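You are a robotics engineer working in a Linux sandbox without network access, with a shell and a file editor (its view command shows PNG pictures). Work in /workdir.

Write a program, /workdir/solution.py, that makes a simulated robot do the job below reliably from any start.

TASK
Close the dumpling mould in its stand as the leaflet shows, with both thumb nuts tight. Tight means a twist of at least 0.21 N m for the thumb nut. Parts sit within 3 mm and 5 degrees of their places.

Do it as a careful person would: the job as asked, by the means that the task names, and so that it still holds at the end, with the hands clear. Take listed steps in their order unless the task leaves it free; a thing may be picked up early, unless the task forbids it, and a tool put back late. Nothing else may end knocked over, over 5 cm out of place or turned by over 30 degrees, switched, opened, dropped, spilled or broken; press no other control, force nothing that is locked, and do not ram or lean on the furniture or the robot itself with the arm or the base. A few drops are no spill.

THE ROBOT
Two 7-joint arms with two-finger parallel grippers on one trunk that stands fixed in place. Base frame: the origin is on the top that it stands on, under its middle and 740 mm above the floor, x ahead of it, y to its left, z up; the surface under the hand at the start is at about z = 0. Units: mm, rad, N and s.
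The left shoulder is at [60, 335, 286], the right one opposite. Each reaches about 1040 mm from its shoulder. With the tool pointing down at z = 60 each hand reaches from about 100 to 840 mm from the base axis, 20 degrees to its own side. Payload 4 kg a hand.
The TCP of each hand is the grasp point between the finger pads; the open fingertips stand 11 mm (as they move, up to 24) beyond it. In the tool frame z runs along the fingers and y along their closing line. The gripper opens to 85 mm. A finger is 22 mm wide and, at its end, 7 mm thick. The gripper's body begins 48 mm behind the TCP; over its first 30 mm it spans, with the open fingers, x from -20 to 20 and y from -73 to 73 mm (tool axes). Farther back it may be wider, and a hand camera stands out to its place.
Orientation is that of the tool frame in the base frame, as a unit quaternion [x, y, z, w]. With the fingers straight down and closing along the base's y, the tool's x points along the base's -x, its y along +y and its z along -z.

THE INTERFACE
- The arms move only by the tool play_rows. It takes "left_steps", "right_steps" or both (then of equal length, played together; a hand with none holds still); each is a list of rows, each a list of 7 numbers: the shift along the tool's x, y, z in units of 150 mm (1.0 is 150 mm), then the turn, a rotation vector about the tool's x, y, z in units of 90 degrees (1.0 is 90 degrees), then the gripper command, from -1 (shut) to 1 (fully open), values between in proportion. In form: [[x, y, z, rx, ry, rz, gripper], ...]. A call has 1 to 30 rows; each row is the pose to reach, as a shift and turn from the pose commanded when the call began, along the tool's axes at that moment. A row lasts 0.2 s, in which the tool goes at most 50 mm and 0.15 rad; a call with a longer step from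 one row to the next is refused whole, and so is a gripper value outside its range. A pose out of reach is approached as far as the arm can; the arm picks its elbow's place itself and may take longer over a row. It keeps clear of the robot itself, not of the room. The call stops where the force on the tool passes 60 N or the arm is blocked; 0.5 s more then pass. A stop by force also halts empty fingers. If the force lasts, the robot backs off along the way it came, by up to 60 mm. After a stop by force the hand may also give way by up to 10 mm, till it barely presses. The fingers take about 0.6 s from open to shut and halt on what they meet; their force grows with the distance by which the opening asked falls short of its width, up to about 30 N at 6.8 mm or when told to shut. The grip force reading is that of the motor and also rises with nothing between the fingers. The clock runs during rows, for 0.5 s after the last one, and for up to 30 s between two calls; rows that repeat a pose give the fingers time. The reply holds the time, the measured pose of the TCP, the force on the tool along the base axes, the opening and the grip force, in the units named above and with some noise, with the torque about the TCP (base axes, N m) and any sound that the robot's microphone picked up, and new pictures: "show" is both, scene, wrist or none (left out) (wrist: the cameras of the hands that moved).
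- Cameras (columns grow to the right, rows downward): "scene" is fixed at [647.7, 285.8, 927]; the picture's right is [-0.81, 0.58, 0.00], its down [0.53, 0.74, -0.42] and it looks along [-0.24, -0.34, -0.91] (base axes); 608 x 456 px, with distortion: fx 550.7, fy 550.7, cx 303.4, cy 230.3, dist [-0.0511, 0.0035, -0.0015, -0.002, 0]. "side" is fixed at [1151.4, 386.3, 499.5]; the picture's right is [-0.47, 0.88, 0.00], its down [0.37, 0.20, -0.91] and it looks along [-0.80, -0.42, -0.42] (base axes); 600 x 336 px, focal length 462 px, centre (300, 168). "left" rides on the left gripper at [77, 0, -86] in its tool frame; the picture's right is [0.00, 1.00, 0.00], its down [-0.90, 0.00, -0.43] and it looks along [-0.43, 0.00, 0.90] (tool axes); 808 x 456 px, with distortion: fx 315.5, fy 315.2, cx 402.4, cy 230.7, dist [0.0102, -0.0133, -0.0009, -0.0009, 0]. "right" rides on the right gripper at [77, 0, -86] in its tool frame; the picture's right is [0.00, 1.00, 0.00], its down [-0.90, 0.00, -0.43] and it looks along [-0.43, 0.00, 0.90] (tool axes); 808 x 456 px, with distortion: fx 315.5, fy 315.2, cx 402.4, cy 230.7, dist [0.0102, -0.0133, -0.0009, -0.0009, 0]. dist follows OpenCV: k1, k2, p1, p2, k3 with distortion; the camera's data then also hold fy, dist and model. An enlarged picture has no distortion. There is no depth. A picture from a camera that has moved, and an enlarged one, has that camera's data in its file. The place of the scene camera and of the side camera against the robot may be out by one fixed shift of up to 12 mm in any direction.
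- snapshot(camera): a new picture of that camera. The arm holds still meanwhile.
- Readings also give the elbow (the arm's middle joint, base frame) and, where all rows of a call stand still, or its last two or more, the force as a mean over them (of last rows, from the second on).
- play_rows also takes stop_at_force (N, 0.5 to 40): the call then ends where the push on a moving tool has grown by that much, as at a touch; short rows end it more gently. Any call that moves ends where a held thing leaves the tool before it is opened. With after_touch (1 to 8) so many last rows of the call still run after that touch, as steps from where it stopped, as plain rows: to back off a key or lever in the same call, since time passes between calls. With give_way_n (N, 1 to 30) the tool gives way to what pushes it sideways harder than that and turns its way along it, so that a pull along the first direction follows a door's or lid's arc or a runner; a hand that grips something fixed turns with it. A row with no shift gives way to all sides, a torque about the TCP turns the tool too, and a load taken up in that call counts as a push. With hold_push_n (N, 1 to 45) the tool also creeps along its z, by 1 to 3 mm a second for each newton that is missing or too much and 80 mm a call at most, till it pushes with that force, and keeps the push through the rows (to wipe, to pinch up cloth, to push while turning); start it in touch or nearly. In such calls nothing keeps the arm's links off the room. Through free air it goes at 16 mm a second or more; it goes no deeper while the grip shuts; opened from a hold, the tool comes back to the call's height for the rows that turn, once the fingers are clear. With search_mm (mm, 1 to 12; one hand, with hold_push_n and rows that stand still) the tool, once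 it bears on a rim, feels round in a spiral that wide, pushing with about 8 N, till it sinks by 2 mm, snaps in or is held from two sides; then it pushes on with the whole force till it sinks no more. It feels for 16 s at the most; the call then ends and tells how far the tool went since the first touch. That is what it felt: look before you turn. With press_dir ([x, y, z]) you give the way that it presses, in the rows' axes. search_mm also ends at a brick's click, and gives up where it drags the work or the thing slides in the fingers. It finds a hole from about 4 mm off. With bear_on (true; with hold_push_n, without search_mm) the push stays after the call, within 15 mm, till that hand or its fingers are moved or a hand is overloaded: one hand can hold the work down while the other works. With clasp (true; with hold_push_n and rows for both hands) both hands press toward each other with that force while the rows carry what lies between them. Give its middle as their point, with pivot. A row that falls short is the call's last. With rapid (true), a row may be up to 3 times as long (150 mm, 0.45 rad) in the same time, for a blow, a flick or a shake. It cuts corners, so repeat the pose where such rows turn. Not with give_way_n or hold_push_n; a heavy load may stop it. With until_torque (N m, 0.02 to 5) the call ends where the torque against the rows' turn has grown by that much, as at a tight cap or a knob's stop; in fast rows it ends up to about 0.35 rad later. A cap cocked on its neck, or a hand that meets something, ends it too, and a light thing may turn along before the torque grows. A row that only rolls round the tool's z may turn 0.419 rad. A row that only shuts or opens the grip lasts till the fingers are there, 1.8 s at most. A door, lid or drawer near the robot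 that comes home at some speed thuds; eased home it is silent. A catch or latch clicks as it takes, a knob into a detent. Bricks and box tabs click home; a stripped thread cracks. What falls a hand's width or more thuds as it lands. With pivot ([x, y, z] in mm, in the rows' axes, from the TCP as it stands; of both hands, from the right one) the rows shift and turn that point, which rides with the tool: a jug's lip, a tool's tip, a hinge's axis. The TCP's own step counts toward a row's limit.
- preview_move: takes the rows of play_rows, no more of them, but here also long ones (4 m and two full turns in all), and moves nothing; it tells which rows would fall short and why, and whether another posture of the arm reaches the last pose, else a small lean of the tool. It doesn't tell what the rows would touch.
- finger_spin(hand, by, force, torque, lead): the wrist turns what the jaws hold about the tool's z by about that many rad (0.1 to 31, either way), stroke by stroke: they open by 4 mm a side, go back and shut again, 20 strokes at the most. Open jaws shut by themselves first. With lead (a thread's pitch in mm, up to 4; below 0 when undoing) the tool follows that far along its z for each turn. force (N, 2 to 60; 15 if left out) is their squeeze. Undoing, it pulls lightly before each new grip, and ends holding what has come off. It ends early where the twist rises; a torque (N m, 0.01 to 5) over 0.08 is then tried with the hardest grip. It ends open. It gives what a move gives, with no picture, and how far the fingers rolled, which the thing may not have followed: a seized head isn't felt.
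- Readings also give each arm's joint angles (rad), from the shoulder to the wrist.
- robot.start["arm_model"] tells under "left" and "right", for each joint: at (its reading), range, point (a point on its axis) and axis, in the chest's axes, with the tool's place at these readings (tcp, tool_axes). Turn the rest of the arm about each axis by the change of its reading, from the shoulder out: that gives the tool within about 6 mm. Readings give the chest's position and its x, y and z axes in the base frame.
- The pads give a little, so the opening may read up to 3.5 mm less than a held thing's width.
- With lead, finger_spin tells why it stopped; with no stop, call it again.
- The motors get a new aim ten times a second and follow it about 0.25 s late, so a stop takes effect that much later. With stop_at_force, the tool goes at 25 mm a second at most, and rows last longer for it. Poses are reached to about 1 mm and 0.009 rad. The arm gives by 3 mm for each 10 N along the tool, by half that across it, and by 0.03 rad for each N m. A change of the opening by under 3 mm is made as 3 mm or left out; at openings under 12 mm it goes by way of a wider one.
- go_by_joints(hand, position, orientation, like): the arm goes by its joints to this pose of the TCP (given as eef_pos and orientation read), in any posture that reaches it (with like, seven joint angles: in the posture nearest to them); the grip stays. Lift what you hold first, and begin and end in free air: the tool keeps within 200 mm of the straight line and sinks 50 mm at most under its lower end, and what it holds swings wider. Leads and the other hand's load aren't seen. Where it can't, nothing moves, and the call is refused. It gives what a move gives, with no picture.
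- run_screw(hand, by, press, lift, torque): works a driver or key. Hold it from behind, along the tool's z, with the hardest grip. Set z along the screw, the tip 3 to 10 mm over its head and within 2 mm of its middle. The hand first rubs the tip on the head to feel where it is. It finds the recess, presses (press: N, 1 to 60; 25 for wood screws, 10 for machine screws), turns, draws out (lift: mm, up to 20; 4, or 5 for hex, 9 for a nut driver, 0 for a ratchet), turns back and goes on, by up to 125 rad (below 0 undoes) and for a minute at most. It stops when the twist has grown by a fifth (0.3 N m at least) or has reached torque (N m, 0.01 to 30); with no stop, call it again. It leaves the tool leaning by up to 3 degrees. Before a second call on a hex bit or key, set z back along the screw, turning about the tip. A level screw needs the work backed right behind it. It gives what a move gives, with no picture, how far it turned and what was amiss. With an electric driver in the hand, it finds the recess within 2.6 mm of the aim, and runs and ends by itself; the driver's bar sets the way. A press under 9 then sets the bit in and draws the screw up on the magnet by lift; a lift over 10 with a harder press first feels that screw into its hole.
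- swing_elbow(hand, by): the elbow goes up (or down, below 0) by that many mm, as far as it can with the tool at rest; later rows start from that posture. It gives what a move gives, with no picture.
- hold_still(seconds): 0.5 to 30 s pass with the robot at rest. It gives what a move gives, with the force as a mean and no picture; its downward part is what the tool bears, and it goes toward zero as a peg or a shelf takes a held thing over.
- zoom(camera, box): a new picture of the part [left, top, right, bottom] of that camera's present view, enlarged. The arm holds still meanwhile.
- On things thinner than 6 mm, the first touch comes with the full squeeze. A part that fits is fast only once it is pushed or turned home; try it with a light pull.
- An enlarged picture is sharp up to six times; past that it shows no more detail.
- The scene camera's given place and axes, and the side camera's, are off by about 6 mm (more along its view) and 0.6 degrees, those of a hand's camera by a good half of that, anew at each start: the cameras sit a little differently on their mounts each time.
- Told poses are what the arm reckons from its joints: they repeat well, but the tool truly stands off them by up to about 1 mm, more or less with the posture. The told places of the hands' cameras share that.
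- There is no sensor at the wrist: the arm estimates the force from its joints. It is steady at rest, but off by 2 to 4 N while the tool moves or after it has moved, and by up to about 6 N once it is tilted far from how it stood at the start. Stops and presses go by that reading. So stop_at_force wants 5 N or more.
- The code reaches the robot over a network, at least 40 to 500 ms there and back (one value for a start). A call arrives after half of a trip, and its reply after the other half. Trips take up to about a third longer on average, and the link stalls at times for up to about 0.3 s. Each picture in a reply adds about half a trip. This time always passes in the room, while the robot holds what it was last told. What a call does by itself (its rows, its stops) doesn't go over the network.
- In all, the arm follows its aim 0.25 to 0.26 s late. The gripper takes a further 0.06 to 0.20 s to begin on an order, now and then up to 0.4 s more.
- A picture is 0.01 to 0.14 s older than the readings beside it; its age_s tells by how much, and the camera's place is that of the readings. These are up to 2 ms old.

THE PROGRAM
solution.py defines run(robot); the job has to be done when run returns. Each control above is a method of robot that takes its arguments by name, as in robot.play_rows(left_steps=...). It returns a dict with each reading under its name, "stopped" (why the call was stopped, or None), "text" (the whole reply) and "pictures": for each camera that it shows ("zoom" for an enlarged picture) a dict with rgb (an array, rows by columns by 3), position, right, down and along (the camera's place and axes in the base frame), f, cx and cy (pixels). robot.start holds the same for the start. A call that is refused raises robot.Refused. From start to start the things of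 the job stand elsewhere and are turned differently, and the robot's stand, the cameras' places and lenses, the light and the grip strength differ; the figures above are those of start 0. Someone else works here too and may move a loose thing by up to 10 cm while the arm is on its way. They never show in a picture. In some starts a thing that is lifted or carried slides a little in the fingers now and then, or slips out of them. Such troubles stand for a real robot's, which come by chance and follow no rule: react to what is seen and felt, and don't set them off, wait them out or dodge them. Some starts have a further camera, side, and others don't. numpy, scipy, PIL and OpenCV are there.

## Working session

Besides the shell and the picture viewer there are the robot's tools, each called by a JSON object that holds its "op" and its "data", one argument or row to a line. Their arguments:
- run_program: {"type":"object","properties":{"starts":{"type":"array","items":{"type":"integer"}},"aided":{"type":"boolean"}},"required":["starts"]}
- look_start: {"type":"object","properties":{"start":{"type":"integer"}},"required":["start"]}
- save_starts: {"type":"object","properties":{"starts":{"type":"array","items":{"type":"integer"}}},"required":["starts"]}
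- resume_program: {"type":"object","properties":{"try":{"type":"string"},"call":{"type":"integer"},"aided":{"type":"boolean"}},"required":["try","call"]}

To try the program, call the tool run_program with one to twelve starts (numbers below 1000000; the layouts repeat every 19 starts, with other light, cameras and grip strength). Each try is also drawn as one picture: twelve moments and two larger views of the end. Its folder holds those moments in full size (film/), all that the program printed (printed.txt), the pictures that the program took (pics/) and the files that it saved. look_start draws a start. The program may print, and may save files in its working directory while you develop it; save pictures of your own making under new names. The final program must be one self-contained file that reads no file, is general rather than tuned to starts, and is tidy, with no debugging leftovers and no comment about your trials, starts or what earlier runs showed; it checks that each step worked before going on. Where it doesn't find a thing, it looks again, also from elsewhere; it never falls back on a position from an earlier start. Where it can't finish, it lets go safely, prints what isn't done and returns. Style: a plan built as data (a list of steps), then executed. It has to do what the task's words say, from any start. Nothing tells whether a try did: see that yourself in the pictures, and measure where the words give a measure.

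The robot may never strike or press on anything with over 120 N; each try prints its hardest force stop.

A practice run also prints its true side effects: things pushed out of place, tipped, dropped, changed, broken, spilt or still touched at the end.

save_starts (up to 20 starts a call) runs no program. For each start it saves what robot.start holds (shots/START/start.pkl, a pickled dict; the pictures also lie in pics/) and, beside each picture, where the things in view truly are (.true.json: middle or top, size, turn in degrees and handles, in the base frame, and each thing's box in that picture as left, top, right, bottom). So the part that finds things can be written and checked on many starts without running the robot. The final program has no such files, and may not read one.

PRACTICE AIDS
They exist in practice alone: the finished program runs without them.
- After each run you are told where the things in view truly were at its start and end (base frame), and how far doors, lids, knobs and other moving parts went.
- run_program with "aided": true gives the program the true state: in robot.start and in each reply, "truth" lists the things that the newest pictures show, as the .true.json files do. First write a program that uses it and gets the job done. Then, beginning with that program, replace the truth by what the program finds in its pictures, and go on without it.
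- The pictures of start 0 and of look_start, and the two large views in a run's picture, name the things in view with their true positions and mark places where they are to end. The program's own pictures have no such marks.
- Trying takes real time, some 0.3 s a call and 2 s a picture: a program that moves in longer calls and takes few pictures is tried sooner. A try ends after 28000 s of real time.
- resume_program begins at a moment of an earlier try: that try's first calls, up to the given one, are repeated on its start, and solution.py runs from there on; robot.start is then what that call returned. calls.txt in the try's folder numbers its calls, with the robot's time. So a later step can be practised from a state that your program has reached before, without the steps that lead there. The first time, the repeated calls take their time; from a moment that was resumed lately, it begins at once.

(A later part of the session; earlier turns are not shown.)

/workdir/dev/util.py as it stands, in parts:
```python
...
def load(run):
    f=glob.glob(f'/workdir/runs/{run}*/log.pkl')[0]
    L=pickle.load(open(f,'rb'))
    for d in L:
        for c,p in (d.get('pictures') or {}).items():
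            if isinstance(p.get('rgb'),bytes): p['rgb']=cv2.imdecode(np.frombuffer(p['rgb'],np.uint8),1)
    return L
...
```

```bash
cd /workdir/dev; cat > t_tight.py <<'E'
from t_fit import *
for run in sys.argv[1:]:
    L=load(run); print('==',run)
    for e in L:
        st=e['state']
        if e.get('truth') and e['n']>150:
            nuts=[(t['centre'],t['yaw']) for t in e['truth'] if 'nut' in t['name'] and t['centre'][2]>60]
            if nuts: print(e['n'],st['t'],nuts)
    ff=[max(e['state']['left_finger_force'],e['state']['right_finger_force']) for e in L]
    print('grip',np.percentile(ff,90))
E
python3 t_tight.py 024_start0 024_start10 015_start0
```

```text
== 024_start0
152 210.1 [([356.0, -93.0, 124.0], -91.0)]
153 212.2 [([356.0, -93.0, 399.0], -91.0)]
154 222.0 [([319.0, -661.0, 399.0], -2.0)]
155 222.0 [([319.0, -661.0, 399.0], -2.0)]
156 229.8 [([303.0, -516.0, 245.0], -2.0)]
157 234.7 [([307.0, -230.0, 106.0], -1.0)]
180 273.8 [([530.0, -29.0, 108.0], 9.0)]
181 273.8 [([530.0, -29.0, 108.0], 9.0)]
182 275.5 [([530.0, -30.0, 96.0], 9.0)]
183 275.5 [([530.0, -30.0, 96.0], 9.0)]
184 276.9 [([530.0, -30.0, 96.0], 9.0)]
185 278.8 [([530.0, -30.0, 88.0], 10.0)]
186 278.8 [([530.0, -30.0, 88.0], 10.0)]
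187 281.7 [([530.0, -30.0, 88.0], -100.0)]
188 282.8 [([530.0, -30.0, 88.0], -100.0)]
189 284.0 [([530.0, -30.0, 88.0], -100.0)]
190 285.1 [([530.0, -30.0, 88.0], -100.0)]
191 285.1 [([530.0, -30.0, 88.0], -100.0)]
192 285.1 [([530.0, -30.0, 88.0], -100.0)]
193 287.9 [([530.0, -30.0, 88.0], -100.0)]
194 287.9 [([530.0, -30.0, 88.0], -100.0)]
195 287.9 [([530.0, -30.0, 88.0], -100.0)]
196 296.4 [([530.0, -30.0, 88.0], -100.0)]
197 296.4 [([530.0, -30.0, 88.0], -100.0)]
198 297.8 [([530.0, -30.0, 88.0], -100.0)]
199 300.2 [([530.0, -30.0, 88.0], -100.0)]
200 300.2 [([530.0, -30.0, 88.0], -100.0)]
201 302.1 [([530.0, -30.0, 88.0], -100.0)]
202 303.5 [([530.0, -30.0, 88.0], -100.0)]
203 303.5 [([530.0, -30.0, 88.0], -100.0)]
204 309.4 [([549.0, 57.0, 115.0], 148.0), ([530.0, -30.0, 88.0], -100.0)]
205 310.6 [([561.0, 69.0, 108.0], 156.0), ([530.0, -30.0, 88.0], -100.0)]
206 310.6 [([561.0, 69.0, 108.0], 156.0), ([530.0, -30.0, 88.0], -100.0)]
207 312.4 [([560.0, 70.0, 96.0], 156.0), ([530.0, -30.0, 88.0], -100.0)]
208 312.4 [([560.0, 70.0, 96.0], 156.0), ([530.0, -30.0, 88.0], -100.0)]
209 313.7 [([560.0, 70.0, 96.0], 156.0), ([530.0, -30.0, 88.0], -100.0)]
210 315.6 [([560.0, 70.0, 88.0], 156.0), ([530.0, -30.0, 88.0], -100.0)]
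211 315.6 [([560.0, 70.0, 88.0], 156.0), ([530.0, -30.0, 88.0], -100.0)]
212 318.5 [([560.0, 70.0, 88.0], 46.0), ([530.0, -30.0, 88.0], -100.0)]
213 319.6 [([560.0, 70.0, 88.0], 46.0), ([530.0, -30.0, 88.0], -100.0)]
214 321.0 [([560.0, 70.0, 88.0], 46.0), ([530.0, -30.0, 88.0], -100.0)]
215 322.1 [([560.0, 70.0, 88.0], 46.0), ([530.0, -30.0, 88.0], -100.0)]
216 322.1 [([560.0, 70.0, 88.0], 46.0), ([530.0, -30.0, 88.0], -100.0)]
217 322.1 [([560.0, 70.0, 88.0], 46.0), ([530.0, -30.0, 88.0], -100.0)]
218 326.5 [([560.0, 70.0, 88.0], 46.0), ([530.0, -30.0, 88.0], -100.0)]
219 326.5 [([560.0, 70.0, 88.0], 46.0), ([530.0, -30.0, 88.0], -100.0)]
220 328.1 [([560.0, 70.0, 88.0], 46.0), ([530.0, -30.0, 88.0], -100.0)]
221 329.9 [([560.0, 70.0, 88.0], 46.0), ([530.0, -30.0, 88.0], -100.0)]
222 332.0 [([560.0, 69.0, 88.0], 46.0), ([530.0, -30.0, 88.0], -100.0)]
223 334.6 [([560.0, 70.0, 88.0], 46.0), ([530.0, -30.0, 87.0], 150.0)]
224 338.8 [([560.0, 70.0, 88.0], 46.0), ([530.0, -30.0, 87.0], 149.0)]
225 341.8 [([560.0, 70.0, 88.0], 46.0), ([530.0, -30.0, 87.0], 39.0)]
226 345.9 [([560.0, 70.0, 88.0], 46.0), ([530.0, -30.0, 87.0], 39.0)]
227 348.6 [([560.0, 70.0, 88.0], 46.0), ([530.0, -30.0, 86.0], -70.0)]
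228 352.8 [([560.0, 69.0, 88.0], 46.0), ([530.0, -30.0, 86.0], -70.0)]
229 355.4 [([560.0, 69.0, 88.0], 46.0), ([530.0, -30.0, 86.0], 180.0)]
230 359.7 [([560.0, 69.0, 88.0], 46.0), ([530.0, -30.0, 86.0], 180.0)]
231 362.8 [([560.0, 69.0, 88.0], 46.0), ([530.0, -30.0, 86.0], 70.0)]
232 367.3 [([560.0, 69.0, 88.0], 46.0), ([530.0, -30.0, 86.0], 70.0)]
233 369.9 [([560.0, 69.0, 88.0], 46.0), ([530.0, -30.0, 85.0], -39.0)]
234 374.2 [([560.0, 69.0, 88.0], 46.0), ([530.0, -30.0, 85.0], -39.0)]
235 376.9 [([560.0, 69.0, 88.0], 46.0), ([530.0, -30.0, 85.0], -149.0)]
236 381.4 [([560.0, 69.0, 88.0], 46.0), ([530.0, -30.0, 85.0], -149.0)]
237 383.9 [([560.0, 69.0, 88.0], 46.0), ([530.0, -30.0, 85.0], 165.0)]
238 387.1 [([560.0, 69.0, 88.0], 46.0), ([530.0, -30.0, 85.0], 165.0)]
239 389.8 [([560.0, 69.0, 88.0], 46.0), ([530.0, -30.0, 84.0], 56.0)]
240 394.2 [([560.0, 69.0, 88.0], 46.0), ([530.0, -30.0, 84.0], 56.0)]
241 396.8 [([560.0, 69.0, 88.0], 46.0), ([530.0, -30.0, 84.0], -54.0)]
242 401.1 [([560.0, 69.0, 88.0], 46.0), ([530.0, -30.0, 84.0], -54.0)]
243 405.3 [([560.0, 69.0, 88.0], 46.0), ([530.0, -30.0, 84.0], -163.0)]
244 409.6 [([560.0, 69.0, 88.0], 46.0), ([530.0, -30.0, 84.0], -164.0)]
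245 412.3 [([560.0, 69.0, 88.0], 46.0), ([530.0, -30.0, 83.0], 87.0)]
246 416.5 [([560.0, 69.0, 88.0], 46.0), ([530.0, -30.0, 83.0], 87.0)]
247 419.9 [([560.0, 69.0, 88.0], 46.0), ([530.0, -30.0, 83.0], -23.0)]
248 424.2 [([560.0, 69.0, 88.0], 46.0), ([530.0, -30.0, 83.0], -23.0)]
249 426.9 [([560.0, 69.0, 88.0], 46.0), ([530.0, -30.0, 83.0], -133.0)]
250 431.1 [([560.0, 69.0, 88.0], 46.0), ([530.0, -30.0, 83.0], -133.0)]
251 434.2 [([560.0, 69.0, 88.0], 46.0), ([530.0, -30.0, 82.0], 118.0)]
252 438.4 [([560.0, 69.0, 88.0], 46.0), ([530.0, -30.0, 82.0], 118.0)]
253 441.9 [([560.0, 69.0, 88.0], 46.0), ([530.0, -30.0, 82.0], 8.0)]
254 446.2 [([560.0, 69.0, 88.0], 46.0), ([530.0, -30.0, 82.0], 8.0)]
255 448.8 [([560.0, 69.0, 88.0], 46.0), ([530.0, -30.0, 81.0], -102.0)]
256 452.9 [([560.0, 69.0, 88.0], 46.0), ([530.0, -30.0, 81.0], -102.0)]
257 455.9 [([560.0, 69.0, 88.0], 46.0), ([530.0, -30.0, 81.0], 148.0)]
258 460.4 [([560.0, 69.0, 88.0], 46.0), ([530.0, -30.0, 81.0], 148.0)]
259 463.9 [([560.0, 69.0, 88.0], 46.0), ([530.0, -30.0, 81.0], 38.0)]
260 468.1 [([560.0, 69.0, 88.0], 46.0), ([530.0, -30.0, 81.0], 38.0)]
261 469.0 [([560.0, 69.0, 88.0], 46.0), ([530.0, -30.0, 81.0], 30.0)]
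262 469.8 [([560.0, 69.0, 88.0], 46.0), ([530.0, -30.0, 81.0], 22.0)]
263 470.7 [([560.0, 69.0, 88.0], 46.0), ([530.0, -30.0, 81.0], 14.0)]
264 471.5 [([560.0, 69.0, 88.0], 46.0), ([530.0, -30.0, 80.0], 6.0)]
265 472.4 [([560.0, 69.0, 88.0], 46.0), ([530.0, -30.0, 80.0], -1.0)]
266 473.2 [([560.0, 69.0, 88.0], 46.0), ([530.0, -30.0, 80.0], -1.0)]
267 474.1 [([560.0, 69.0, 88.0], 46.0), ([530.0, -30.0, 80.0], -4.0)]
268 474.9 [([560.0, 69.0, 88.0], 46.0), ([530.0, -30.0, 80.0], -4.0)]
269 478.2 [([560.0, 69.0, 88.0], 46.0), ([530.0, -30.0, 80.0], -4.0)]
270 479.1 [([560.0, 69.0, 88.0], 46.0), ([530.0, -30.0, 80.0], -5.0)]
271 480.0 [([560.0, 69.0, 88.0], 46.0), ([530.0, -30.0, 80.0], -5.0)]
272 480.8 [([560.0, 69.0, 88.0], 46.0), ([530.0, -30.0, 80.0], -5.0)]
273 481.7 [([560.0, 69.0, 88.0], 46.0), ([530.0, -30.0, 80.0], -6.0)]
274 482.5 [([560.0, 69.0, 88.0], 46.0), ([530.0, -30.0, 80.0], -6.0)]
275 483.4 [([560.0, 69.0, 88.0], 46.0), ([530.0, -30.0, 80.0], -6.0)]
276 484.2 [([560.0, 69.0, 88.0], 46.0), ([530.0, -30.0, 80.0], -6.0)]
277 485.1 [([560.0, 69.0, 88.0], 46.0), ([530.0, -30.0, 80.0], -6.0)]
278 488.7 [([560.0, 69.0, 88.0], 46.0), ([530.0, -30.0, 80.0], -6.0)]
279 489.7 [([560.0, 69.0, 88.0], 46.0), ([530.0, -30.0, 80.0], -6.0)]
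280 490.6 [([560.0, 69.0, 88.0], 46.0), ([530.0, -30.0, 80.0], -7.0)]
281 491.6 [([560.0, 69.0, 88.0], 46.0), ([530.0, -30.0, 80.0], -7.0)]
282 492.5 [([560.0, 69.0, 88.0], 46.0), ([530.0, -30.0, 80.0], -7.0)]
283 493.5 [([560.0, 69.0, 88.0], 46.0), ([530.0, -30.0, 80.0], -7.0)]
284 494.3 [([560.0, 69.0, 88.0], 46.0), ([530.0, -30.0, 80.0], -7.0)]
285 495.2 [([560.0, 69.0, 88.0], 46.0), ([530.0, -30.0, 80.0], -7.0)]
286 496.0 [([560.0, 69.0, 88.0], 46.0), ([530.0, -30.0, 80.0], -7.0)]
287 499.5 [([560.0, 69.0, 88.0], 46.0), ([530.0, -30.0, 80.0], -7.0)]
288 500.4 [([560.0, 69.0, 88.0], 46.0), ([530.0, -30.0, 80.0], -7.0)]
289 501.2 [([560.0, 69.0, 88.0], 46.0), ([530.0, -30.0, 80.0], -8.0)]
290 502.2 [([560.0, 69.0, 88.0], 46.0), ([530.0, -30.0, 80.0], -8.0)]
291 503.1 [([560.0, 69.0, 88.0], 46.0), ([530.0, -30.0, 80.0], -8.0)]
292 504.0 [([560.0, 69.0, 88.0], 46.0), ([530.0, -30.0, 80.0], -8.0)]
293 504.8 [([560.0, 69.0, 88.0], 46.0), ([530.0, -30.0, 80.0], -8.0)]
294 505.9 [([560.0, 69.0, 88.0], 46.0), ([530.0, -30.0, 80.0], -8.0)]
295 506.7 [([560.0, 69.0, 88.0], 46.0), ([530.0, -30.0, 80.0], -8.0)]
296 510.2 [([560.0, 69.0, 88.0], 46.0), ([530.0, -30.0, 80.0], -8.0)]
297 511.1 [([560.0, 69.0, 88.0], 46.0), ([530.0, -30.0, 80.0], -8.0)]
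298 511.9 [([560.0, 69.0, 88.0], 46.0), ([530.0, -30.0, 80.0], -9.0)]
299 512.8 [([560.0, 69.0, 88.0], 46.0), ([530.0, -30.0, 80.0], -9.0)]
300 513.7 [([560.0, 69.0, 88.0], 46.0), ([530.0, -30.0, 80.0], -9.0)]
301 514.5 [([560.0, 69.0, 88.0], 46.0), ([530.0, -30.0, 80.0], -9.0)]
302 515.5 [([560.0, 69.0, 88.0], 46.0), ([530.0, -30.0, 80.0], -9.0)]
303 516.5 [([560.0, 69.0, 88.0], 46.0), ([530.0, -30.0, 80.0], -9.0)]
304 517.4 [([560.0, 69.0, 88.0], 46.0), ([530.0, -30.0, 80.0], -9.0)]
305 518.8 [([560.0, 69.0, 88.0], 46.0), ([530.0, -30.0, 80.0], -9.0)]
306 520.1 [([560.0, 69.0, 88.0], 46.0), ([530.0, -30.0, 80.0], -9.0)]
307 521.2 [([560.0, 69.0, 88.0], 46.0), ([530.0, -30.0, 80.0], -9.0)]
308 521.2 [([560.0, 69.0, 88.0], 46.0), ([530.0, -30.0, 80.0], -9.0)]
309 521.2 [([560.0, 69.0, 88.0], 46.0), ([530.0, -30.0, 80.0], -9.0)]
310 524.4 [([560.0, 69.0, 88.0], 46.0), ([530.0, -30.0, 80.0], -9.0)]
311 524.4 [([560.0, 69.0, 88.0], 46.0), ([530.0, -30.0, 80.0], -9.0)]
312 525.9 [([560.0, 69.0, 88.0], 46.0), ([530.0, -30.0, 80.0], -9.0)]
313 527.6 [([560.0, 69.0, 88.0], 46.0), ([530.0, -30.0, 80.0], -9.0)]
314 529.4 [([560.0, 69.0, 88.0], 46.0), ([530.0, -30.0, 80.0], -9.0)]
315 532.9 [([560.0, 69.0, 87.0], -63.0), ([530.0, -30.0, 80.0], -9.0)]
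316 537.0 [([560.0, 69.0, 87.0], -63.0), ([530.0, -30.0, 80.0], -9.0)]
317 539.7 [([560.0, 69.0, 87.0], -172.0), ([530.0, -30.0, 80.0], -9.0)]
318 544.4 [([560.0, 69.0, 87.0], -172.0), ([530.0, -30.0, 80.0], -9.0)]
319 547.1 [([560.0, 69.0, 86.0], 78.0), ([530.0, -30.0, 80.0], -9.0)]
320 551.7 [([560.0, 69.0, 86.0], 78.0), ([530.0, -30.0, 80.0], -9.0)]
321 554.4 [([560.0, 69.0, 86.0], -31.0), ([530.0, -30.0, 80.0], -9.0)]
322 558.8 [([560.0, 69.0, 86.0], -32.0), ([530.0, -30.0, 80.0], -9.0)]
323 561.7 [([560.0, 69.0, 86.0], -141.0), ([530.0, -30.0, 80.0], -9.0)]
324 566.7 [([560.0, 69.0, 86.0], -141.0), ([530.0, -30.0, 80.0], -9.0)]
325 569.8 [([560.0, 69.0, 85.0], 109.0), ([530.0, -30.0, 80.0], -9.0)]
326 574.1 [([560.0, 69.0, 85.0], 109.0), ([530.0, -30.0, 80.0], -9.0)]
327 577.2 [([560.0, 69.0, 85.0], -1.0), ([530.0, -30.0, 80.0], -9.0)]
328 582.0 [([560.0, 69.0, 85.0], -1.0), ([530.0, -30.0, 80.0], -9.0)]
329 584.6 [([560.0, 69.0, 85.0], -111.0), ([530.0, -30.0, 80.0], -9.0)]
330 588.9 [([560.0, 69.0, 85.0], -111.0), ([530.0, -30.0, 80.0], -9.0)]
331 592.4 [([560.0, 69.0, 84.0], 140.0), ([530.0, -30.0, 80.0], -9.0)]
332 596.8 [([560.0, 69.0, 84.0], 140.0), ([530.0, -30.0, 80.0], -9.0)]
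333 599.5 [([560.0, 69.0, 84.0], 30.0), ([530.0, -30.0, 80.0], -9.0)]
334 604.0 [([560.0, 69.0, 84.0], 29.0), ([530.0, -30.0, 80.0], -9.0)]
335 606.7 [([560.0, 69.0, 83.0], -81.0), ([530.0, -30.0, 80.0], -9.0)]
336 611.0 [([560.0, 69.0, 83.0], -80.0), ([530.0, -30.0, 80.0], -9.0)]
337 613.7 [([560.0, 69.0, 83.0], 171.0), ([530.0, -30.0, 80.0], -9.0)]
338 618.2 [([560.0, 69.0, 83.0], 171.0), ([530.0, -30.0, 80.0], -9.0)]
339 622.4 [([560.0, 69.0, 83.0], 60.0), ([530.0, -30.0, 80.0], -9.0)]
340 627.4 [([560.0, 69.0, 83.0], 60.0), ([530.0, -30.0, 80.0], -9.0)]
341 629.2 [([560.0, 69.0, 83.0], 28.0), ([530.0, -30.0, 80.0], -9.0)]
342 632.2 [([560.0, 69.0, 83.0], 28.0), ([530.0, -30.0, 80.0], -9.0)]
343 633.1 [([560.0, 69.0, 83.0], 21.0), ([530.0, -30.0, 80.0], -9.0)]
344 634.0 [([560.0, 69.0, 83.0], 13.0), ([530.0, -30.0, 80.0], -9.0)]
345 634.9 [([560.0, 69.0, 82.0], 5.0), ([530.0, -30.0, 80.0], -9.0)]
346 635.8 [([560.0, 69.0, 82.0], -3.0), ([530.0, -30.0, 80.0], -9.0)]
347 636.6 [([560.0, 69.0, 82.0], -11.0), ([530.0, -30.0, 80.0], -9.0)]
348 637.5 [([560.0, 69.0, 82.0], -19.0), ([530.0, -30.0, 80.0], -9.0)]
349 638.5 [([560.0, 69.0, 82.0], -27.0), ([530.0, -30.0, 80.0], -9.0)]
350 639.4 [([560.0, 69.0, 82.0], -35.0), ([530.0, -30.0, 80.0], -9.0)]
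351 642.9 [([560.0, 69.0, 82.0], -35.0), ([530.0, -30.0, 80.0], -9.0)]
352 645.5 [([560.0, 69.0, 82.0], -144.0), ([530.0, -30.0, 80.0], -9.0)]
353 650.2 [([560.0, 69.0, 82.0], -144.0), ([530.0, -30.0, 80.0], -9.0)]
354 652.8 [([560.0, 69.0, 82.0], 105.0), ([530.0, -30.0, 80.0], -9.0)]
355 656.9 [([560.0, 69.0, 82.0], 105.0), ([530.0, -30.0, 80.0], -9.0)]
356 660.8 [([560.0, 69.0, 81.0], -4.0), ([530.0, -30.0, 80.0], -9.0)]
357 665.1 [([560.0, 69.0, 81.0], -5.0), ([530.0, -30.0, 80.0], -9.0)]
358 667.7 [([560.0, 69.0, 81.0], -114.0), ([530.0, -30.0, 80.0], -9.0)]
359 672.5 [([560.0, 69.0, 81.0], -114.0), ([530.0, -30.0, 80.0], -9.0)]
360 675.2 [([560.0, 69.0, 80.0], 142.0), ([530.0, -30.0, 80.0], -9.0)]
361 679.4 [([560.0, 69.0, 80.0], 142.0), ([530.0, -30.0, 80.0], -9.0)]
362 680.2 [([560.0, 69.0, 80.0], 141.0), ([530.0, -30.0, 80.0], -9.0)]
363 681.1 [([560.0, 69.0, 80.0], 139.0), ([530.0, -30.0, 80.0], -9.0)]
364 682.0 [([560.0, 69.0, 80.0], 139.0), ([530.0, -30.0, 80.0], -9.0)]
365 683.0 [([560.0, 69.0, 80.0], 139.0), ([530.0, -30.0, 80.0], -9.0)]
366 683.8 [([560.0, 69.0, 80.0], 139.0), ([530.0, -30.0, 80.0], -9.0)]
367 684.7 [([560.0, 69.0, 80.0], 139.0), ([530.0, -30.0, 80.0], -9.0)]
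368 685.5 [([560.0, 69.0, 80.0], 139.0), ([530.0, -30.0, 80.0], -9.0)]
369 686.4 [([560.0, 69.0, 80.0], 138.0), ([530.0, -30.0, 80.0], -9.0)]
370 689.7 [([560.0, 69.0, 80.0], 139.0), ([530.0, -30.0, 80.0], -9.0)]
371 690.5 [([560.0, 69.0, 80.0], 138.0), ([530.0, -30.0, 80.0], -9.0)]
372 691.4 [([560.0, 69.0, 80.0], 138.0), ([530.0, -30.0, 80.0], -9.0)]
373 692.3 [([560.0, 69.0, 80.0], 138.0), ([530.0, -30.0, 80.0], -9.0)]
374 693.1 [([560.0, 69.0, 80.0], 138.0), ([530.0, -30.0, 80.0], -9.0)]
375 694.0 [([560.0, 69.0, 80.0], 138.0), ([530.0, -30.0, 80.0], -9.0)]
376 694.8 [([560.0, 69.0, 80.0], 138.0), ([530.0, -30.0, 80.0], -9.0)]
377 695.6 [([560.0, 69.0, 80.0], 137.0), ([530.0, -30.0, 80.0], -9.0)]
378 696.5 [([560.0, 69.0, 80.0], 137.0), ([530.0, -30.0, 80.0], -9.0)]
379 699.9 [([560.0, 69.0, 80.0], 137.0), ([530.0, -30.0, 80.0], -9.0)]
380 700.8 [([560.0, 69.0, 80.0], 137.0), ([530.0, -30.0, 80.0], -9.0)]
381 701.7 [([560.0, 69.0, 80.0], 137.0), ([530.0, -30.0, 80.0], -9.0)]
382 702.7 [([560.0, 69.0, 80.0], 137.0), ([530.0, -30.0, 80.0], -9.0)]
383 703.6 [([560.0, 69.0, 80.0], 137.0), ([530.0, -30.0, 80.0], -9.0)]
384 704.4 [([560.0, 69.0, 80.0], 137.0), ([530.0, -30.0, 80.0], -9.0)]
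385 705.3 [([560.0, 69.0, 80.0], 137.0), ([530.0, -30.0, 80.0], -9.0)]
386 706.2 [([560.0, 69.0, 80.0], 137.0), ([530.0, -30.0, 80.0], -9.0)]
387 707.1 [([560.0, 69.0, 80.0], 136.0), ([530.0, -30.0, 80.0], -9.0)]
388 710.7 [([560.0, 70.0, 80.0], 136.0), ([530.0, -30.0, 80.0], -9.0)]
389 711.6 [([560.0, 70.0, 80.0], 136.0), ([530.0, -30.0, 80.0], -9.0)]
390 712.4 [([560.0, 70.0, 80.0], 136.0), ([530.0, -30.0, 80.0], -9.0)]
391 713.3 [([560.0, 70.0, 80.0], 136.0), ([530.0, -30.0, 80.0], -9.0)]
392 714.1 [([560.0, 70.0, 80.0], 136.0), ([530.0, -30.0, 80.0], -9.0)]
393 715.0 [([560.0, 70.0, 80.0], 136.0), ([530.0, -30.0, 80.0], -9.0)]
394 716.0 [([560.0, 70.0, 80.0], 136.0), ([530.0, -30.0, 80.0], -9.0)]
395 716.8 [([560.0, 70.0, 80.0], 136.0), ([530.0, -30.0, 80.0], -9.0)]
396 717.7 [([560.0, 70.0, 80.0], 136.0), ([530.0, -30.0, 80.0], -9.0)]
397 721.4 [([560.0, 70.0, 80.0], 136.0), ([530.0, -30.0, 80.0], -9.0)]
< truncated lines 226-676 >
...0], -18.0), ([560.0, 69.0, 88.0], 168.0)]
355 560.4 [([529.0, -31.0, 80.0], -18.0), ([560.0, 69.0, 88.0], 168.0)]
356 561.4 [([529.0, -31.0, 80.0], -18.0), ([560.0, 69.0, 88.0], 168.0)]
357 562.7 [([529.0, -31.0, 80.0], -18.0), ([560.0, 69.0, 88.0], 168.0)]
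358 563.7 [([529.0, -31.0, 80.0], -18.0), ([560.0, 69.0, 88.0], 168.0)]
359 563.7 [([529.0, -31.0, 80.0], -18.0), ([560.0, 69.0, 88.0], 168.0)]
360 569.5 [([529.0, -31.0, 80.0], -18.0), ([560.0, 69.0, 88.0], 168.0)]
361 571.3 [([529.0, -31.0, 80.0], -18.0), ([560.0, 69.0, 88.0], 168.0)]
362 571.3 [([529.0, -31.0, 80.0], -18.0), ([560.0, 69.0, 88.0], 168.0)]
363 573.0 [([529.0, -31.0, 80.0], -18.0), ([560.0, 69.0, 88.0], 168.0)]
364 574.4 [([529.0, -31.0, 80.0], -18.0), ([560.0, 69.0, 88.0], 168.0)]
365 576.3 [([529.0, -31.0, 80.0], -18.0), ([560.0, 69.0, 88.0], 168.0)]
366 577.4 [([529.0, -31.0, 80.0], -18.0), ([560.0, 69.0, 88.0], 168.0)]
367 579.7 [([529.0, -31.0, 80.0], -18.0), ([560.0, 69.0, 88.0], 168.0)]
368 580.7 [([529.0, -31.0, 80.0], -18.0), ([560.0, 69.0, 88.0], 168.0)]
369 581.8 [([529.0, -31.0, 80.0], -18.0), ([560.0, 69.0, 88.0], 168.0)]
370 582.9 [([529.0, -31.0, 80.0], -18.0), ([560.0, 69.0, 88.0], 168.0)]
371 584.0 [([529.0, -31.0, 80.0], -18.0), ([560.0, 69.0, 88.0], 168.0)]
372 585.0 [([529.0, -31.0, 80.0], -18.0), ([560.0, 69.0, 88.0], 168.0)]
373 586.0 [([529.0, -31.0, 80.0], -18.0), ([560.0, 69.0, 88.0], 168.0)]
374 587.1 [([529.0, -31.0, 80.0], -18.0), ([560.0, 69.0, 88.0], 168.0)]
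375 588.1 [([529.0, -31.0, 80.0], -18.0), ([560.0, 69.0, 88.0], 168.0)]
376 590.9 [([529.0, -31.0, 80.0], -18.0), ([560.0, 69.0, 88.0], 168.0)]
377 592.0 [([529.0, -31.0, 80.0], -18.0), ([560.0, 69.0, 88.0], 168.0)]
378 593.0 [([529.0, -31.0, 80.0], -18.0), ([560.0, 69.0, 88.0], 168.0)]
379 594.1 [([529.0, -31.0, 80.0], -18.0), ([560.0, 69.0, 88.0], 168.0)]
380 595.1 [([529.0, -31.0, 80.0], -18.0), ([560.0, 69.0, 88.0], 168.0)]
381 596.2 [([529.0, -31.0, 80.0], -18.0), ([560.0, 69.0, 88.0], 168.0)]
382 597.3 [([529.0, -31.0, 80.0], -18.0), ([560.0, 69.0, 88.0], 168.0)]
383 598.3 [([529.0, -31.0, 80.0], -18.0), ([560.0, 69.0, 88.0], 168.0)]
384 599.4 [([529.0, -31.0, 80.0], -18.0), ([560.0, 69.0, 88.0], 168.0)]
385 601.8 [([529.0, -31.0, 80.0], -18.0), ([560.0, 69.0, 88.0], 168.0)]
386 602.8 [([529.0, -31.0, 80.0], -18.0), ([560.0, 69.0, 88.0], 168.0)]
387 603.9 [([529.0, -31.0, 80.0], -18.0), ([560.0, 69.0, 88.0], 168.0)]
388 605.0 [([529.0, -31.0, 80.0], -18.0), ([560.0, 69.0, 88.0], 168.0)]
389 606.0 [([529.0, -31.0, 80.0], -18.0), ([560.0, 69.0, 88.0], 168.0)]
390 607.1 [([529.0, -31.0, 80.0], -18.0), ([560.0, 69.0, 88.0], 168.0)]
391 608.1 [([529.0, -31.0, 80.0], -18.0), ([560.0, 69.0, 88.0], 168.0)]
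392 609.3 [([529.0, -31.0, 80.0], -18.0), ([560.0, 69.0, 88.0], 168.0)]
393 610.4 [([529.0, -31.0, 80.0], -18.0), ([560.0, 69.0, 88.0], 168.0)]
394 613.1 [([529.0, -31.0, 80.0], -18.0), ([560.0, 69.0, 88.0], 168.0)]
395 615.8 [([529.0, -31.0, 80.0], -18.0), ([560.0, 69.0, 88.0], 168.0)]
396 619.6 [([529.0, -31.0, 80.0], -18.0), ([560.0, 69.0, 88.0], 168.0)]
397 620.6 [([529.0, -31.0, 80.0], -18.0), ([560.0, 69.0, 88.0], 168.0)]
398 623.2 [([529.0, -31.0, 80.0], -18.0), ([560.0, 69.0, 88.0], 168.0)]
399 624.2 [([529.0, -31.0, 80.0], -18.0), ([560.0, 69.0, 88.0], 168.0)]
400 625.3 [([529.0, -31.0, 80.0], -18.0), ([560.0, 69.0, 88.0], 168.0)]
401 626.3 [([529.0, -31.0, 80.0], -18.0), ([560.0, 69.0, 88.0], 168.0)]
402 627.4 [([529.0, -31.0, 80.0], -18.0), ([560.0, 69.0, 88.0], 168.0)]
403 628.4 [([529.0, -31.0, 80.0], -18.0), ([560.0, 69.0, 88.0], 168.0)]
404 629.5 [([529.0, -31.0, 80.0], -18.0), ([560.0, 69.0, 88.0], 168.0)]
405 630.5 [([529.0, -31.0, 80.0], -18.0), ([560.0, 69.0, 88.0], 168.0)]
406 632.3 [([529.0, -31.0, 80.0], -18.0), ([560.0, 69.0, 88.0], 168.0)]
407 635.8 [([529.0, -31.0, 80.0], -18.0), ([560.0, 68.0, 88.0], 168.0)]
408 636.8 [([529.0, -31.0, 80.0], -18.0), ([560.0, 68.0, 88.0], 168.0)]
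409 637.9 [([529.0, -31.0, 80.0], -18.0), ([560.0, 68.0, 88.0], 168.0)]
410 638.9 [([529.0, -31.0, 80.0], -18.0), ([560.0, 68.0, 88.0], 168.0)]
411 640.0 [([529.0, -31.0, 80.0], -19.0), ([560.0, 68.0, 88.0], 168.0)]
412 641.0 [([529.0, -31.0, 80.0], -19.0), ([560.0, 68.0, 88.0], 168.0)]
413 642.1 [([529.0, -31.0, 80.0], -19.0), ([560.0, 68.0, 88.0], 168.0)]
414 643.1 [([529.0, -31.0, 80.0], -19.0), ([560.0, 68.0, 88.0], 168.0)]
415 644.2 [([529.0, -31.0, 80.0], -19.0), ([560.0, 68.0, 88.0], 168.0)]
416 646.5 [([529.0, -31.0, 80.0], -19.0), ([560.0, 68.0, 88.0], 168.0)]
417 648.3 [([529.0, -31.0, 80.0], -19.0), ([560.0, 68.0, 88.0], 168.0)]
418 649.4 [([529.0, -31.0, 80.0], -19.0), ([560.0, 68.0, 88.0], 168.0)]
419 650.4 [([529.0, -31.0, 80.0], -19.0), ([560.0, 68.0, 88.0], 168.0)]
420 651.5 [([529.0, -31.0, 80.0], -19.0), ([560.0, 68.0, 88.0], 168.0)]
421 652.5 [([529.0, -31.0, 80.0], -19.0), ([560.0, 68.0, 88.0], 168.0)]
422 653.5 [([529.0, -31.0, 80.0], -19.0), ([560.0, 68.0, 88.0], 168.0)]
423 654.6 [([529.0, -31.0, 80.0], -19.0), ([560.0, 68.0, 88.0], 168.0)]
424 655.6 [([529.0, -31.0, 80.0], -19.0), ([560.0, 68.0, 88.0], 168.0)]
425 658.2 [([529.0, -31.0, 80.0], -19.0), ([560.0, 68.0, 88.0], 168.0)]
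426 660.0 [([529.0, -31.0, 80.0], -19.0), ([560.0, 68.0, 88.0], 168.0)]
427 661.1 [([529.0, -31.0, 80.0], -19.0), ([560.0, 68.0, 88.0], 168.0)]
428 662.1 [([529.0, -31.0, 80.0], -19.0), ([560.0, 68.0, 88.0], 168.0)]
429 663.2 [([529.0, -31.0, 80.0], -19.0), ([560.0, 68.0, 88.0], 168.0)]
430 664.2 [([529.0, -31.0, 80.0], -19.0), ([560.0, 68.0, 88.0], 168.0)]
431 665.3 [([529.0, -31.0, 80.0], -19.0), ([560.0, 68.0, 88.0], 168.0)]
432 666.4 [([529.0, -31.0, 80.0], -19.0), ([560.0, 68.0, 88.0], 168.0)]
433 667.4 [([529.0, -31.0, 80.0], -19.0), ([560.0, 68.0, 88.0], 168.0)]
434 670.1 [([529.0, -31.0, 80.0], -19.0), ([560.0, 68.0, 88.0], 168.0)]
435 671.1 [([529.0, -31.0, 80.0], -19.0), ([560.0, 68.0, 88.0], 168.0)]
436 672.2 [([529.0, -31.0, 80.0], -19.0), ([560.0, 68.0, 88.0], 168.0)]
437 673.2 [([529.0, -31.0, 80.0], -19.0), ([560.0, 68.0, 88.0], 168.0)]
438 674.3 [([529.0, -31.0, 80.0], -19.0), ([560.0, 68.0, 88.0], 168.0)]
439 675.4 [([529.0, -31.0, 80.0], -19.0), ([560.0, 68.0, 88.0], 168.0)]
440 676.4 [([529.0, -31.0, 80.0], -19.0), ([560.0, 68.0, 88.0], 168.0)]
441 677.5 [([529.0, -31.0, 80.0], -19.0), ([560.0, 68.0, 88.0], 168.0)]
442 678.6 [([529.0, -31.0, 80.0], -19.0), ([560.0, 68.0, 88.0], 168.0)]
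443 679.6 [([529.0, -31.0, 80.0], -19.0), ([560.0, 68.0, 88.0], 168.0)]
444 680.9 [([529.0, -31.0, 80.0], -19.0), ([560.0, 68.0, 88.0], 168.0)]
445 681.9 [([529.0, -31.0, 80.0], -19.0), ([560.0, 68.0, 88.0], 168.0)]
446 681.9 [([529.0, -31.0, 80.0], -19.0), ([560.0, 68.0, 88.0], 168.0)]
447 684.4 [([529.0, -31.0, 80.0], -19.0), ([560.0, 68.0, 88.0], 168.0)]
448 684.4 [([529.0, -31.0, 80.0], -19.0), ([560.0, 68.0, 88.0], 168.0)]
449 686.0 [([529.0, -31.0, 80.0], -19.0), ([560.0, 68.0, 88.0], 168.0)]
450 687.5 [([529.0, -31.0, 80.0], -19.0), ([560.0, 68.0, 88.0], 168.0)]
451 689.5 [([529.0, -31.0, 80.0], -19.0), ([560.0, 68.0, 88.0], 168.0)]
452 692.4 [([529.0, -31.0, 80.0], -19.0), ([560.0, 68.0, 87.0], 58.0)]
453 696.2 [([529.0, -31.0, 80.0], -19.0), ([560.0, 68.0, 87.0], 58.0)]
454 698.4 [([529.0, -31.0, 80.0], -19.0), ([560.0, 68.0, 87.0], -52.0)]
455 702.2 [([529.0, -31.0, 80.0], -19.0), ([560.0, 68.0, 87.0], -52.0)]
456 704.9 [([529.0, -31.0, 80.0], -19.0), ([560.0, 68.0, 87.0], -143.0)]
457 708.3 [([529.0, -31.0, 80.0], -19.0), ([560.0, 68.0, 87.0], -143.0)]
458 710.5 [([529.0, -31.0, 80.0], -19.0), ([560.0, 68.0, 86.0], 107.0)]
459 714.2 [([529.0, -31.0, 80.0], -19.0), ([560.0, 68.0, 86.0], 107.0)]
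460 716.4 [([529.0, -31.0, 80.0], -19.0), ([560.0, 68.0, 86.0], -3.0)]
461 720.3 [([529.0, -31.0, 80.0], -19.0), ([560.0, 68.0, 86.0], -3.0)]
462 722.6 [([529.0, -31.0, 80.0], -19.0), ([560.0, 68.0, 85.0], -113.0)]
463 726.6 [([529.0, -31.0, 80.0], -19.0), ([560.0, 68.0, 85.0], -113.0)]
464 729.3 [([529.0, -31.0, 80.0], -19.0), ([560.0, 69.0, 85.0], 137.0)]
465 733.1 [([529.0, -31.0, 80.0], -19.0), ([560.0, 68.0, 85.0], 137.0)]
466 735.3 [([529.0, -31.0, 80.0], -19.0), ([560.0, 69.0, 85.0], 27.0)]
467 739.4 [([529.0, -31.0, 80.0], -19.0), ([560.0, 69.0, 85.0], 27.0)]
468 742.6 [([529.0, -31.0, 80.0], -19.0), ([560.0, 69.0, 84.0], -82.0)]
469 746.4 [([529.0, -31.0, 80.0], -19.0), ([560.0, 69.0, 84.0], -82.0)]
470 749.6 [([529.0, -31.0, 80.0], -19.0), ([560.0, 69.0, 84.0], 168.0)]
471 753.1 [([529.0, -31.0, 80.0], -19.0), ([560.0, 69.0, 84.0], 168.0)]
472 755.3 [([529.0, -31.0, 80.0], -19.0), ([560.0, 69.0, 83.0], 58.0)]
473 759.3 [([529.0, -31.0, 80.0], -19.0), ([560.0, 69.0, 83.0], 58.0)]
474 761.5 [([529.0, -31.0, 80.0], -19.0), ([560.0, 69.0, 83.0], -52.0)]
475 765.3 [([529.0, -31.0, 80.0], -19.0), ([560.0, 69.0, 83.0], -52.0)]
476 768.0 [([529.0, -31.0, 80.0], -19.0), ([560.0, 69.0, 83.0], -162.0)]
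477 771.8 [([529.0, -31.0, 80.0], -19.0), ([560.0, 69.0, 83.0], -162.0)]
478 774.9 [([529.0, -31.0, 80.0], -19.0), ([560.0, 69.0, 82.0], 88.0)]
479 778.6 [([529.0, -31.0, 80.0], -19.0), ([560.0, 69.0, 82.0], 88.0)]
480 780.1 [([529.0, -31.0, 80.0], -19.0), ([560.0, 69.0, 82.0], 43.0)]
481 783.1 [([529.0, -31.0, 80.0], -19.0), ([560.0, 69.0, 82.0], 43.0)]
482 784.2 [([529.0, -31.0, 80.0], -19.0), ([560.0, 69.0, 82.0], 41.0)]
483 785.2 [([529.0, -31.0, 80.0], -19.0), ([560.0, 69.0, 82.0], 39.0)]
484 786.3 [([529.0, -31.0, 80.0], -19.0), ([560.0, 69.0, 82.0], 37.0)]
485 787.4 [([529.0, -31.0, 80.0], -19.0), ([560.0, 69.0, 82.0], 35.0)]
486 788.5 [([529.0, -31.0, 80.0], -19.0), ([560.0, 69.0, 82.0], 33.0)]
487 789.5 [([529.0, -31.0, 80.0], -19.0), ([560.0, 69.0, 82.0], 31.0)]
488 790.5 [([529.0, -31.0, 80.0], -19.0), ([560.0, 69.0, 82.0], 29.0)]
489 791.6 [([529.0, -31.0, 80.0], -19.0), ([560.0, 69.0, 82.0], 27.0)]
490 794.3 [([529.0, -31.0, 80.0], -19.0), ([560.0, 69.0, 82.0], 26.0)]
491 795.7 [([529.0, -31.0, 80.0], -19.0), ([560.0, 69.0, 82.0], -15.0)]
492 798.7 [([529.0, -31.0, 80.0], -19.0), ([560.0, 69.0, 82.0], -15.0)]
493 799.7 [([529.0, -31.0, 80.0], -19.0), ([560.0, 69.0, 82.0], -17.0)]
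494 800.8 [([529.0, -31.0, 80.0], -19.0), ([560.0, 69.0, 82.0], -19.0)]
495 801.8 [([529.0, -31.0, 80.0], -19.0), ([560.0, 69.0, 82.0], -21.0)]
496 802.9 [([529.0, -31.0, 80.0], -19.0), ([560.0, 69.0, 82.0], -23.0)]
497 804.0 [([529.0, -31.0, 80.0], -19.0), ([560.0, 69.0, 82.0], -25.0)]
498 805.0 [([529.0, -31.0, 80.0], -19.0), ([560.0, 69.0, 82.0], -27.0)]
499 806.1 [([529.0, -31.0, 80.0], -19.0), ([560.0, 69.0, 82.0], -29.0)]
500 807.1 [([529.0, -31.0, 80.0], -19.0), ([560.0, 69.0, 82.0], -31.0)]
501 809.4 [([529.0, -31.0, 80.0], -19.0), ([560.0, 69.0, 82.0], -31.0)]
502 811.6 [([529.0, -31.0, 80.0], -19.0), ([560.0, 69.0, 82.0], -141.0)]
503 815.4 [([529.0, -31.0, 80.0], -19.0), ([560.0, 69.0, 82.0], -141.0)]
504 817.5 [([529.0, -31.0, 80.0], -19.0), ([560.0, 69.0, 81.0], 109.0)]
505 821.3 [([529.0, -31.0, 80.0], -19.0), ([560.0, 69.0, 81.0], 109.0)]
506 823.5 [([529.0, -31.0, 80.0], -19.0), ([560.0, 69.0, 81.0], -1.0)]
507 827.1 [([529.0, -31.0, 80.0], -19.0), ([560.0, 69.0, 81.0], -1.0)]
508 829.3 [([529.0, -31.0, 80.0], -19.0), ([560.0, 69.0, 80.0], -95.0)]
509 832.8 [([529.0, -31.0, 80.0], -19.0), ([560.0, 69.0, 80.0], -95.0)]
510 833.9 [([529.0, -31.0, 80.0], -19.0), ([560.0, 69.0, 80.0], -95.0)]
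511 835.0 [([529.0, -31.0, 80.0], -19.0), ([560.0, 69.0, 80.0], -95.0)]
512 836.0 [([529.0, -31.0, 80.0], -19.0), ([560.0, 69.0, 80.0], -96.0)]
513 837.1 [([529.0, -31.0, 80.0], -19.0), ([560.0, 69.0, 80.0], -97.0)]
514 838.1 [([529.0, -31.0, 80.0], -19.0), ([560.0, 69.0, 80.0], -97.0)]
515 839.2 [([529.0, -31.0, 80.0], -19.0), ([560.0, 69.0, 80.0], -98.0)]
516 840.2 [([529.0, -31.0, 80.0], -19.0), ([560.0, 69.0, 80.0], -98.0)]
517 841.3 [([529.0, -31.0, 80.0], -19.0), ([560.0, 69.0, 80.0], -98.0)]
518 843.7 [([529.0, -31.0, 80.0], -19.0), ([560.0, 69.0, 80.0], -98.0)]
519 844.8 [([529.0, -31.0, 80.0], -19.0), ([560.0, 69.0, 80.0], -98.0)]
520 845.8 [([529.0, -31.0, 80.0], -19.0), ([560.0, 69.0, 80.0], -98.0)]
521 846.9 [([529.0, -31.0, 80.0], -19.0), ([560.0, 69.0, 80.0], -98.0)]
522 847.9 [([529.0, -31.0, 80.0], -19.0), ([560.0, 69.0, 80.0], -99.0)]
523 848.9 [([529.0, -31.0, 80.0], -19.0), ([560.0, 69.0, 80.0], -99.0)]
524 850.0 [([529.0, -31.0, 80.0], -19.0), ([560.0, 69.0, 80.0], -99.0)]
525 851.2 [([529.0, -31.0, 80.0], -19.0), ([560.0, 69.0, 80.0], -99.0)]
526 852.3 [([529.0, -31.0, 80.0], -19.0), ([560.0, 69.0, 80.0], -100.0)]
527 854.6 [([529.0, -31.0, 80.0], -19.0), ([560.0, 69.0, 80.0], -100.0)]
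528 855.6 [([529.0, -31.0, 80.0], -19.0), ([560.0, 69.0, 80.0], -100.0)]
529 856.7 [([529.0, -31.0, 80.0], -19.0), ([560.0, 69.0, 80.0], -100.0)]
530 857.8 [([529.0, -31.0, 80.0], -19.0), ([560.0, 69.0, 80.0], -100.0)]
531 858.8 [([529.0, -31.0, 80.0], -19.0), ([560.0, 69.0, 80.0], -100.0)]
532 859.9 [([529.0, -31.0, 80.0], -19.0), ([560.0, 69.0, 80.0], -100.0)]
533 861.0 [([529.0, -31.0, 80.0], -19.0), ([560.0, 69.0, 80.0], -100.0)]
534 862.0 [([529.0, -31.0, 80.0], -19.0), ([560.0, 69.0, 80.0], -101.0)]
535 863.1 [([529.0, -31.0, 80.0], -19.0), ([560.0, 69.0, 80.0], -101.0)]
536 865.5 [([529.0, -31.0, 80.0], -19.0), ([560.0, 69.0, 80.0], -101.0)]
537 866.5 [([529.0, -31.0, 80.0], -19.0), ([560.0, 69.0, 80.0], -101.0)]
538 867.6 [([529.0, -31.0, 80.0], -19.0), ([560.0, 69.0, 80.0], -101.0)]
539 868.6 [([529.0, -31.0, 80.0], -19.0), ([560.0, 69.0, 80.0], -101.0)]
540 869.7 [([529.0, -31.0, 80.0], -19.0), ([560.0, 69.0, 80.0], -101.0)]
541 870.8 [([529.0, -31.0, 80.0], -19.0), ([560.0, 69.0, 80.0], -101.0)]
542 871.8 [([529.0, -31.0, 80.0], -19.0), ([560.0, 69.0, 80.0], -102.0)]
543 872.9 [([529.0, -31.0, 80.0], -19.0), ([560.0, 69.0, 80.0], -102.0)]
544 873.9 [([529.0, -31.0, 80.0], -19.0), ([560.0, 69.0, 80.0], -102.0)]
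545 876.5 [([529.0, -31.0, 80.0], -19.0), ([560.0, 69.0, 80.0], -102.0)]
546 877.6 [([529.0, -31.0, 80.0], -19.0), ([560.0, 69.0, 80.0], -102.0)]
547 879.4 [([529.0, -31.0, 80.0], -19.0), ([560.0, 69.0, 80.0], -102.0)]
548 880.4 [([529.0, -31.0, 80.0], -19.0), ([560.0, 69.0, 80.0], -102.0)]
549 881.5 [([529.0, -31.0, 80.0], -19.0), ([560.0, 69.0, 80.0], -102.0)]
550 882.5 [([529.0, -31.0, 80.0], -19.0), ([560.0, 69.0, 80.0], -102.0)]
551 883.6 [([529.0, -31.0, 80.0], -19.0), ([560.0, 69.0, 80.0], -103.0)]
552 884.7 [([529.0, -31.0, 80.0], -19.0), ([560.0, 69.0, 80.0], -103.0)]
553 885.7 [([529.0, -31.0, 80.0], -19.0), ([560.0, 69.0, 80.0], -103.0)]
554 887.5 [([529.0, -31.0, 80.0], -19.0), ([560.0, 69.0, 80.0], -103.0)]
555 888.8 [([529.0, -31.0, 80.0], -19.0), ([560.0, 69.0, 80.0], -103.0)]
556 889.9 [([529.0, -31.0, 80.0], -19.0), ([560.0, 69.0, 80.0], -103.0)]
557 889.9 [([529.0, -31.0, 80.0], -19.0), ([560.0, 69.0, 80.0], -103.0)]
558 895.0 [([529.0, -31.0, 80.0], -19.0), ([560.0, 69.0, 80.0], -103.0)]
559 896.0 [([529.0, -31.0, 80.0], -19.0), ([560.0, 69.0, 80.0], -103.0)]
560 897.1 [([529.0, -31.0, 80.0], -19.0), ([560.0, 69.0, 80.0], -103.0)]
561 898.1 [([529.0, -31.0, 80.0], -19.0), ([560.0, 69.0, 80.0], -103.0)]
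grip 30.1
```

```bash
cd /workdir/dev; cat > t_tight.py <<'E'
from t_fit import *
# per nut: angle beyond six turns, call by call, once it is near the seat
for run in sys.argv[1:]:
    L=load(run)
    ff=[max(e['state']['left_finger_force'],e['state']['right_finger_force']) for e in L]
    print('==',run,'grip',np.percentile(ff,95))
    tracks=[]
    for e in L:
        for t in e.get('truth') or []:
            if 'nut' in t['name'] and 79<=t['centre'][2]<=88:
                st=[s for s in e['truth'] if 'stand' in s['name']]
                if not st or abs(np.hypot(*np.subtract(t['centre'][:2],st[0]['centre'][:2]))-52)>3: continue
                side=np.sign(np.subtract(t['centre'][:2],st[0]['centre'][:2])@[math.cos(math.radians(st[0]['yaw'])),math.sin(math.radians(st[0]['yaw']))])
                k=[k for k in tracks if k['side']==side]
                if not k: tracks.append(dict(side=side,yaw=t['yaw']-st[0]['yaw'],tot=0,log=[])); k=tracks[-1:]
                k=k[0]; y=t['yaw']-st[0]['yaw']; d=(k['yaw']-y+60)%360-60; k['tot']+=d; k['yaw']=y
                if d and k['tot']>2100: k['log'].append((round(e['state']['t']),int(k['tot']-2160)))
    for k in tracks: print('  ',k['log'] or k['tot'])
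E
python3 t_tight.py 024_start0 024_start10 024_start17 024_start7 015_start0 015_start1 015_start2 015_start3 013_start16 2>&1 | cut -c1-330
```

```text
== 024_start0 grip 30.2
   [(464, -28), (469, -20), (470, -12), (471, -4), (472, 4), (472, 11), (474, 14), (479, 15), (482, 16), (491, 17), (501, 18), (512, 19)]
   [(675, 14), (680, 15), (681, 17), (686, 18), (690, 17), (690, 18), (696, 19), (707, 20), (722, 21)]
== 024_start10 grip 26.2
   [(397, 16), (413, 17), (423, 18), (432, 19), (443, 20), (471, 21), (491, 20), (505, 21), (599, 20)]
   [(586, 18), (593, 19), (599, 18), (601, 19), (610, 20), (620, 21), (630, 22)]
== 024_start17 grip 33.1
   311.0
   [(1133, 22), (1140, 23), (1145, 24), (1155, 25)]
== 024_start7 grip 28.9
   [(3019, 16), (3023, 15), (3024, 16), (3028, 18), (3032, 17), (3036, 18), (3044, 19), (3054, 20), (3064, 21), (3075, 22)]
== 015_start0 grip 30.3
   [(356, -20), (364, 17), (378, 18), (388, 19), (400, 20), (417, 21), (443, 22), (465, 23), (512, 24), (554, 25), (640, 26)]
   [(829, 14), (836, 15), (837, 16), (839, 17), (848, 18), (852, 19), (862, 20), (872, 21), (884, 22)]
== 015_start1 grip 43.2
   [(317, -49), (323, 17), (328, 18), (332, 19), (333, 20), (341, 21), (346, 22), (434, 21), (442, 22), (449, 21), (457, 22), (571, 21)]
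   [(494, 14), (498, 15), (499, 16), (500, 17), (501, 18), (502, 19), (504, 20), (506, 21), (509, 22), (510, 23), (520, 24), (525, 25), (532, 26), (542, 27), (563, 28), (576, 29), (592, 30), (603, 31)]
== 015_start2 grip 42.1
   [(315, 14), (319, 15), (320, 16), (323, 17), (326, 18), (330, 19), (331, 20), (336, 21)]
   [(471, 13), (475, 15), (476, 17), (477, 18), (478, 19), (479, 20), (480, 21), (486, 22), (490, 23)]
== 015_start3 grip 25.544999999999977
== 013_start16 grip 42.3
   [(290, -57), (290, -51), (296, -44), (296, -37), (297, -30), (298, -23), (299, -16), (300, -9), (301, -3), (302, 4), (303, 11), (304, 17), (306, 18), (307, 19), (308, 20), (310, 21), (320, 22), (325, 23), (330, 24), (341, 25), (353, 26), (365, 27)]
```

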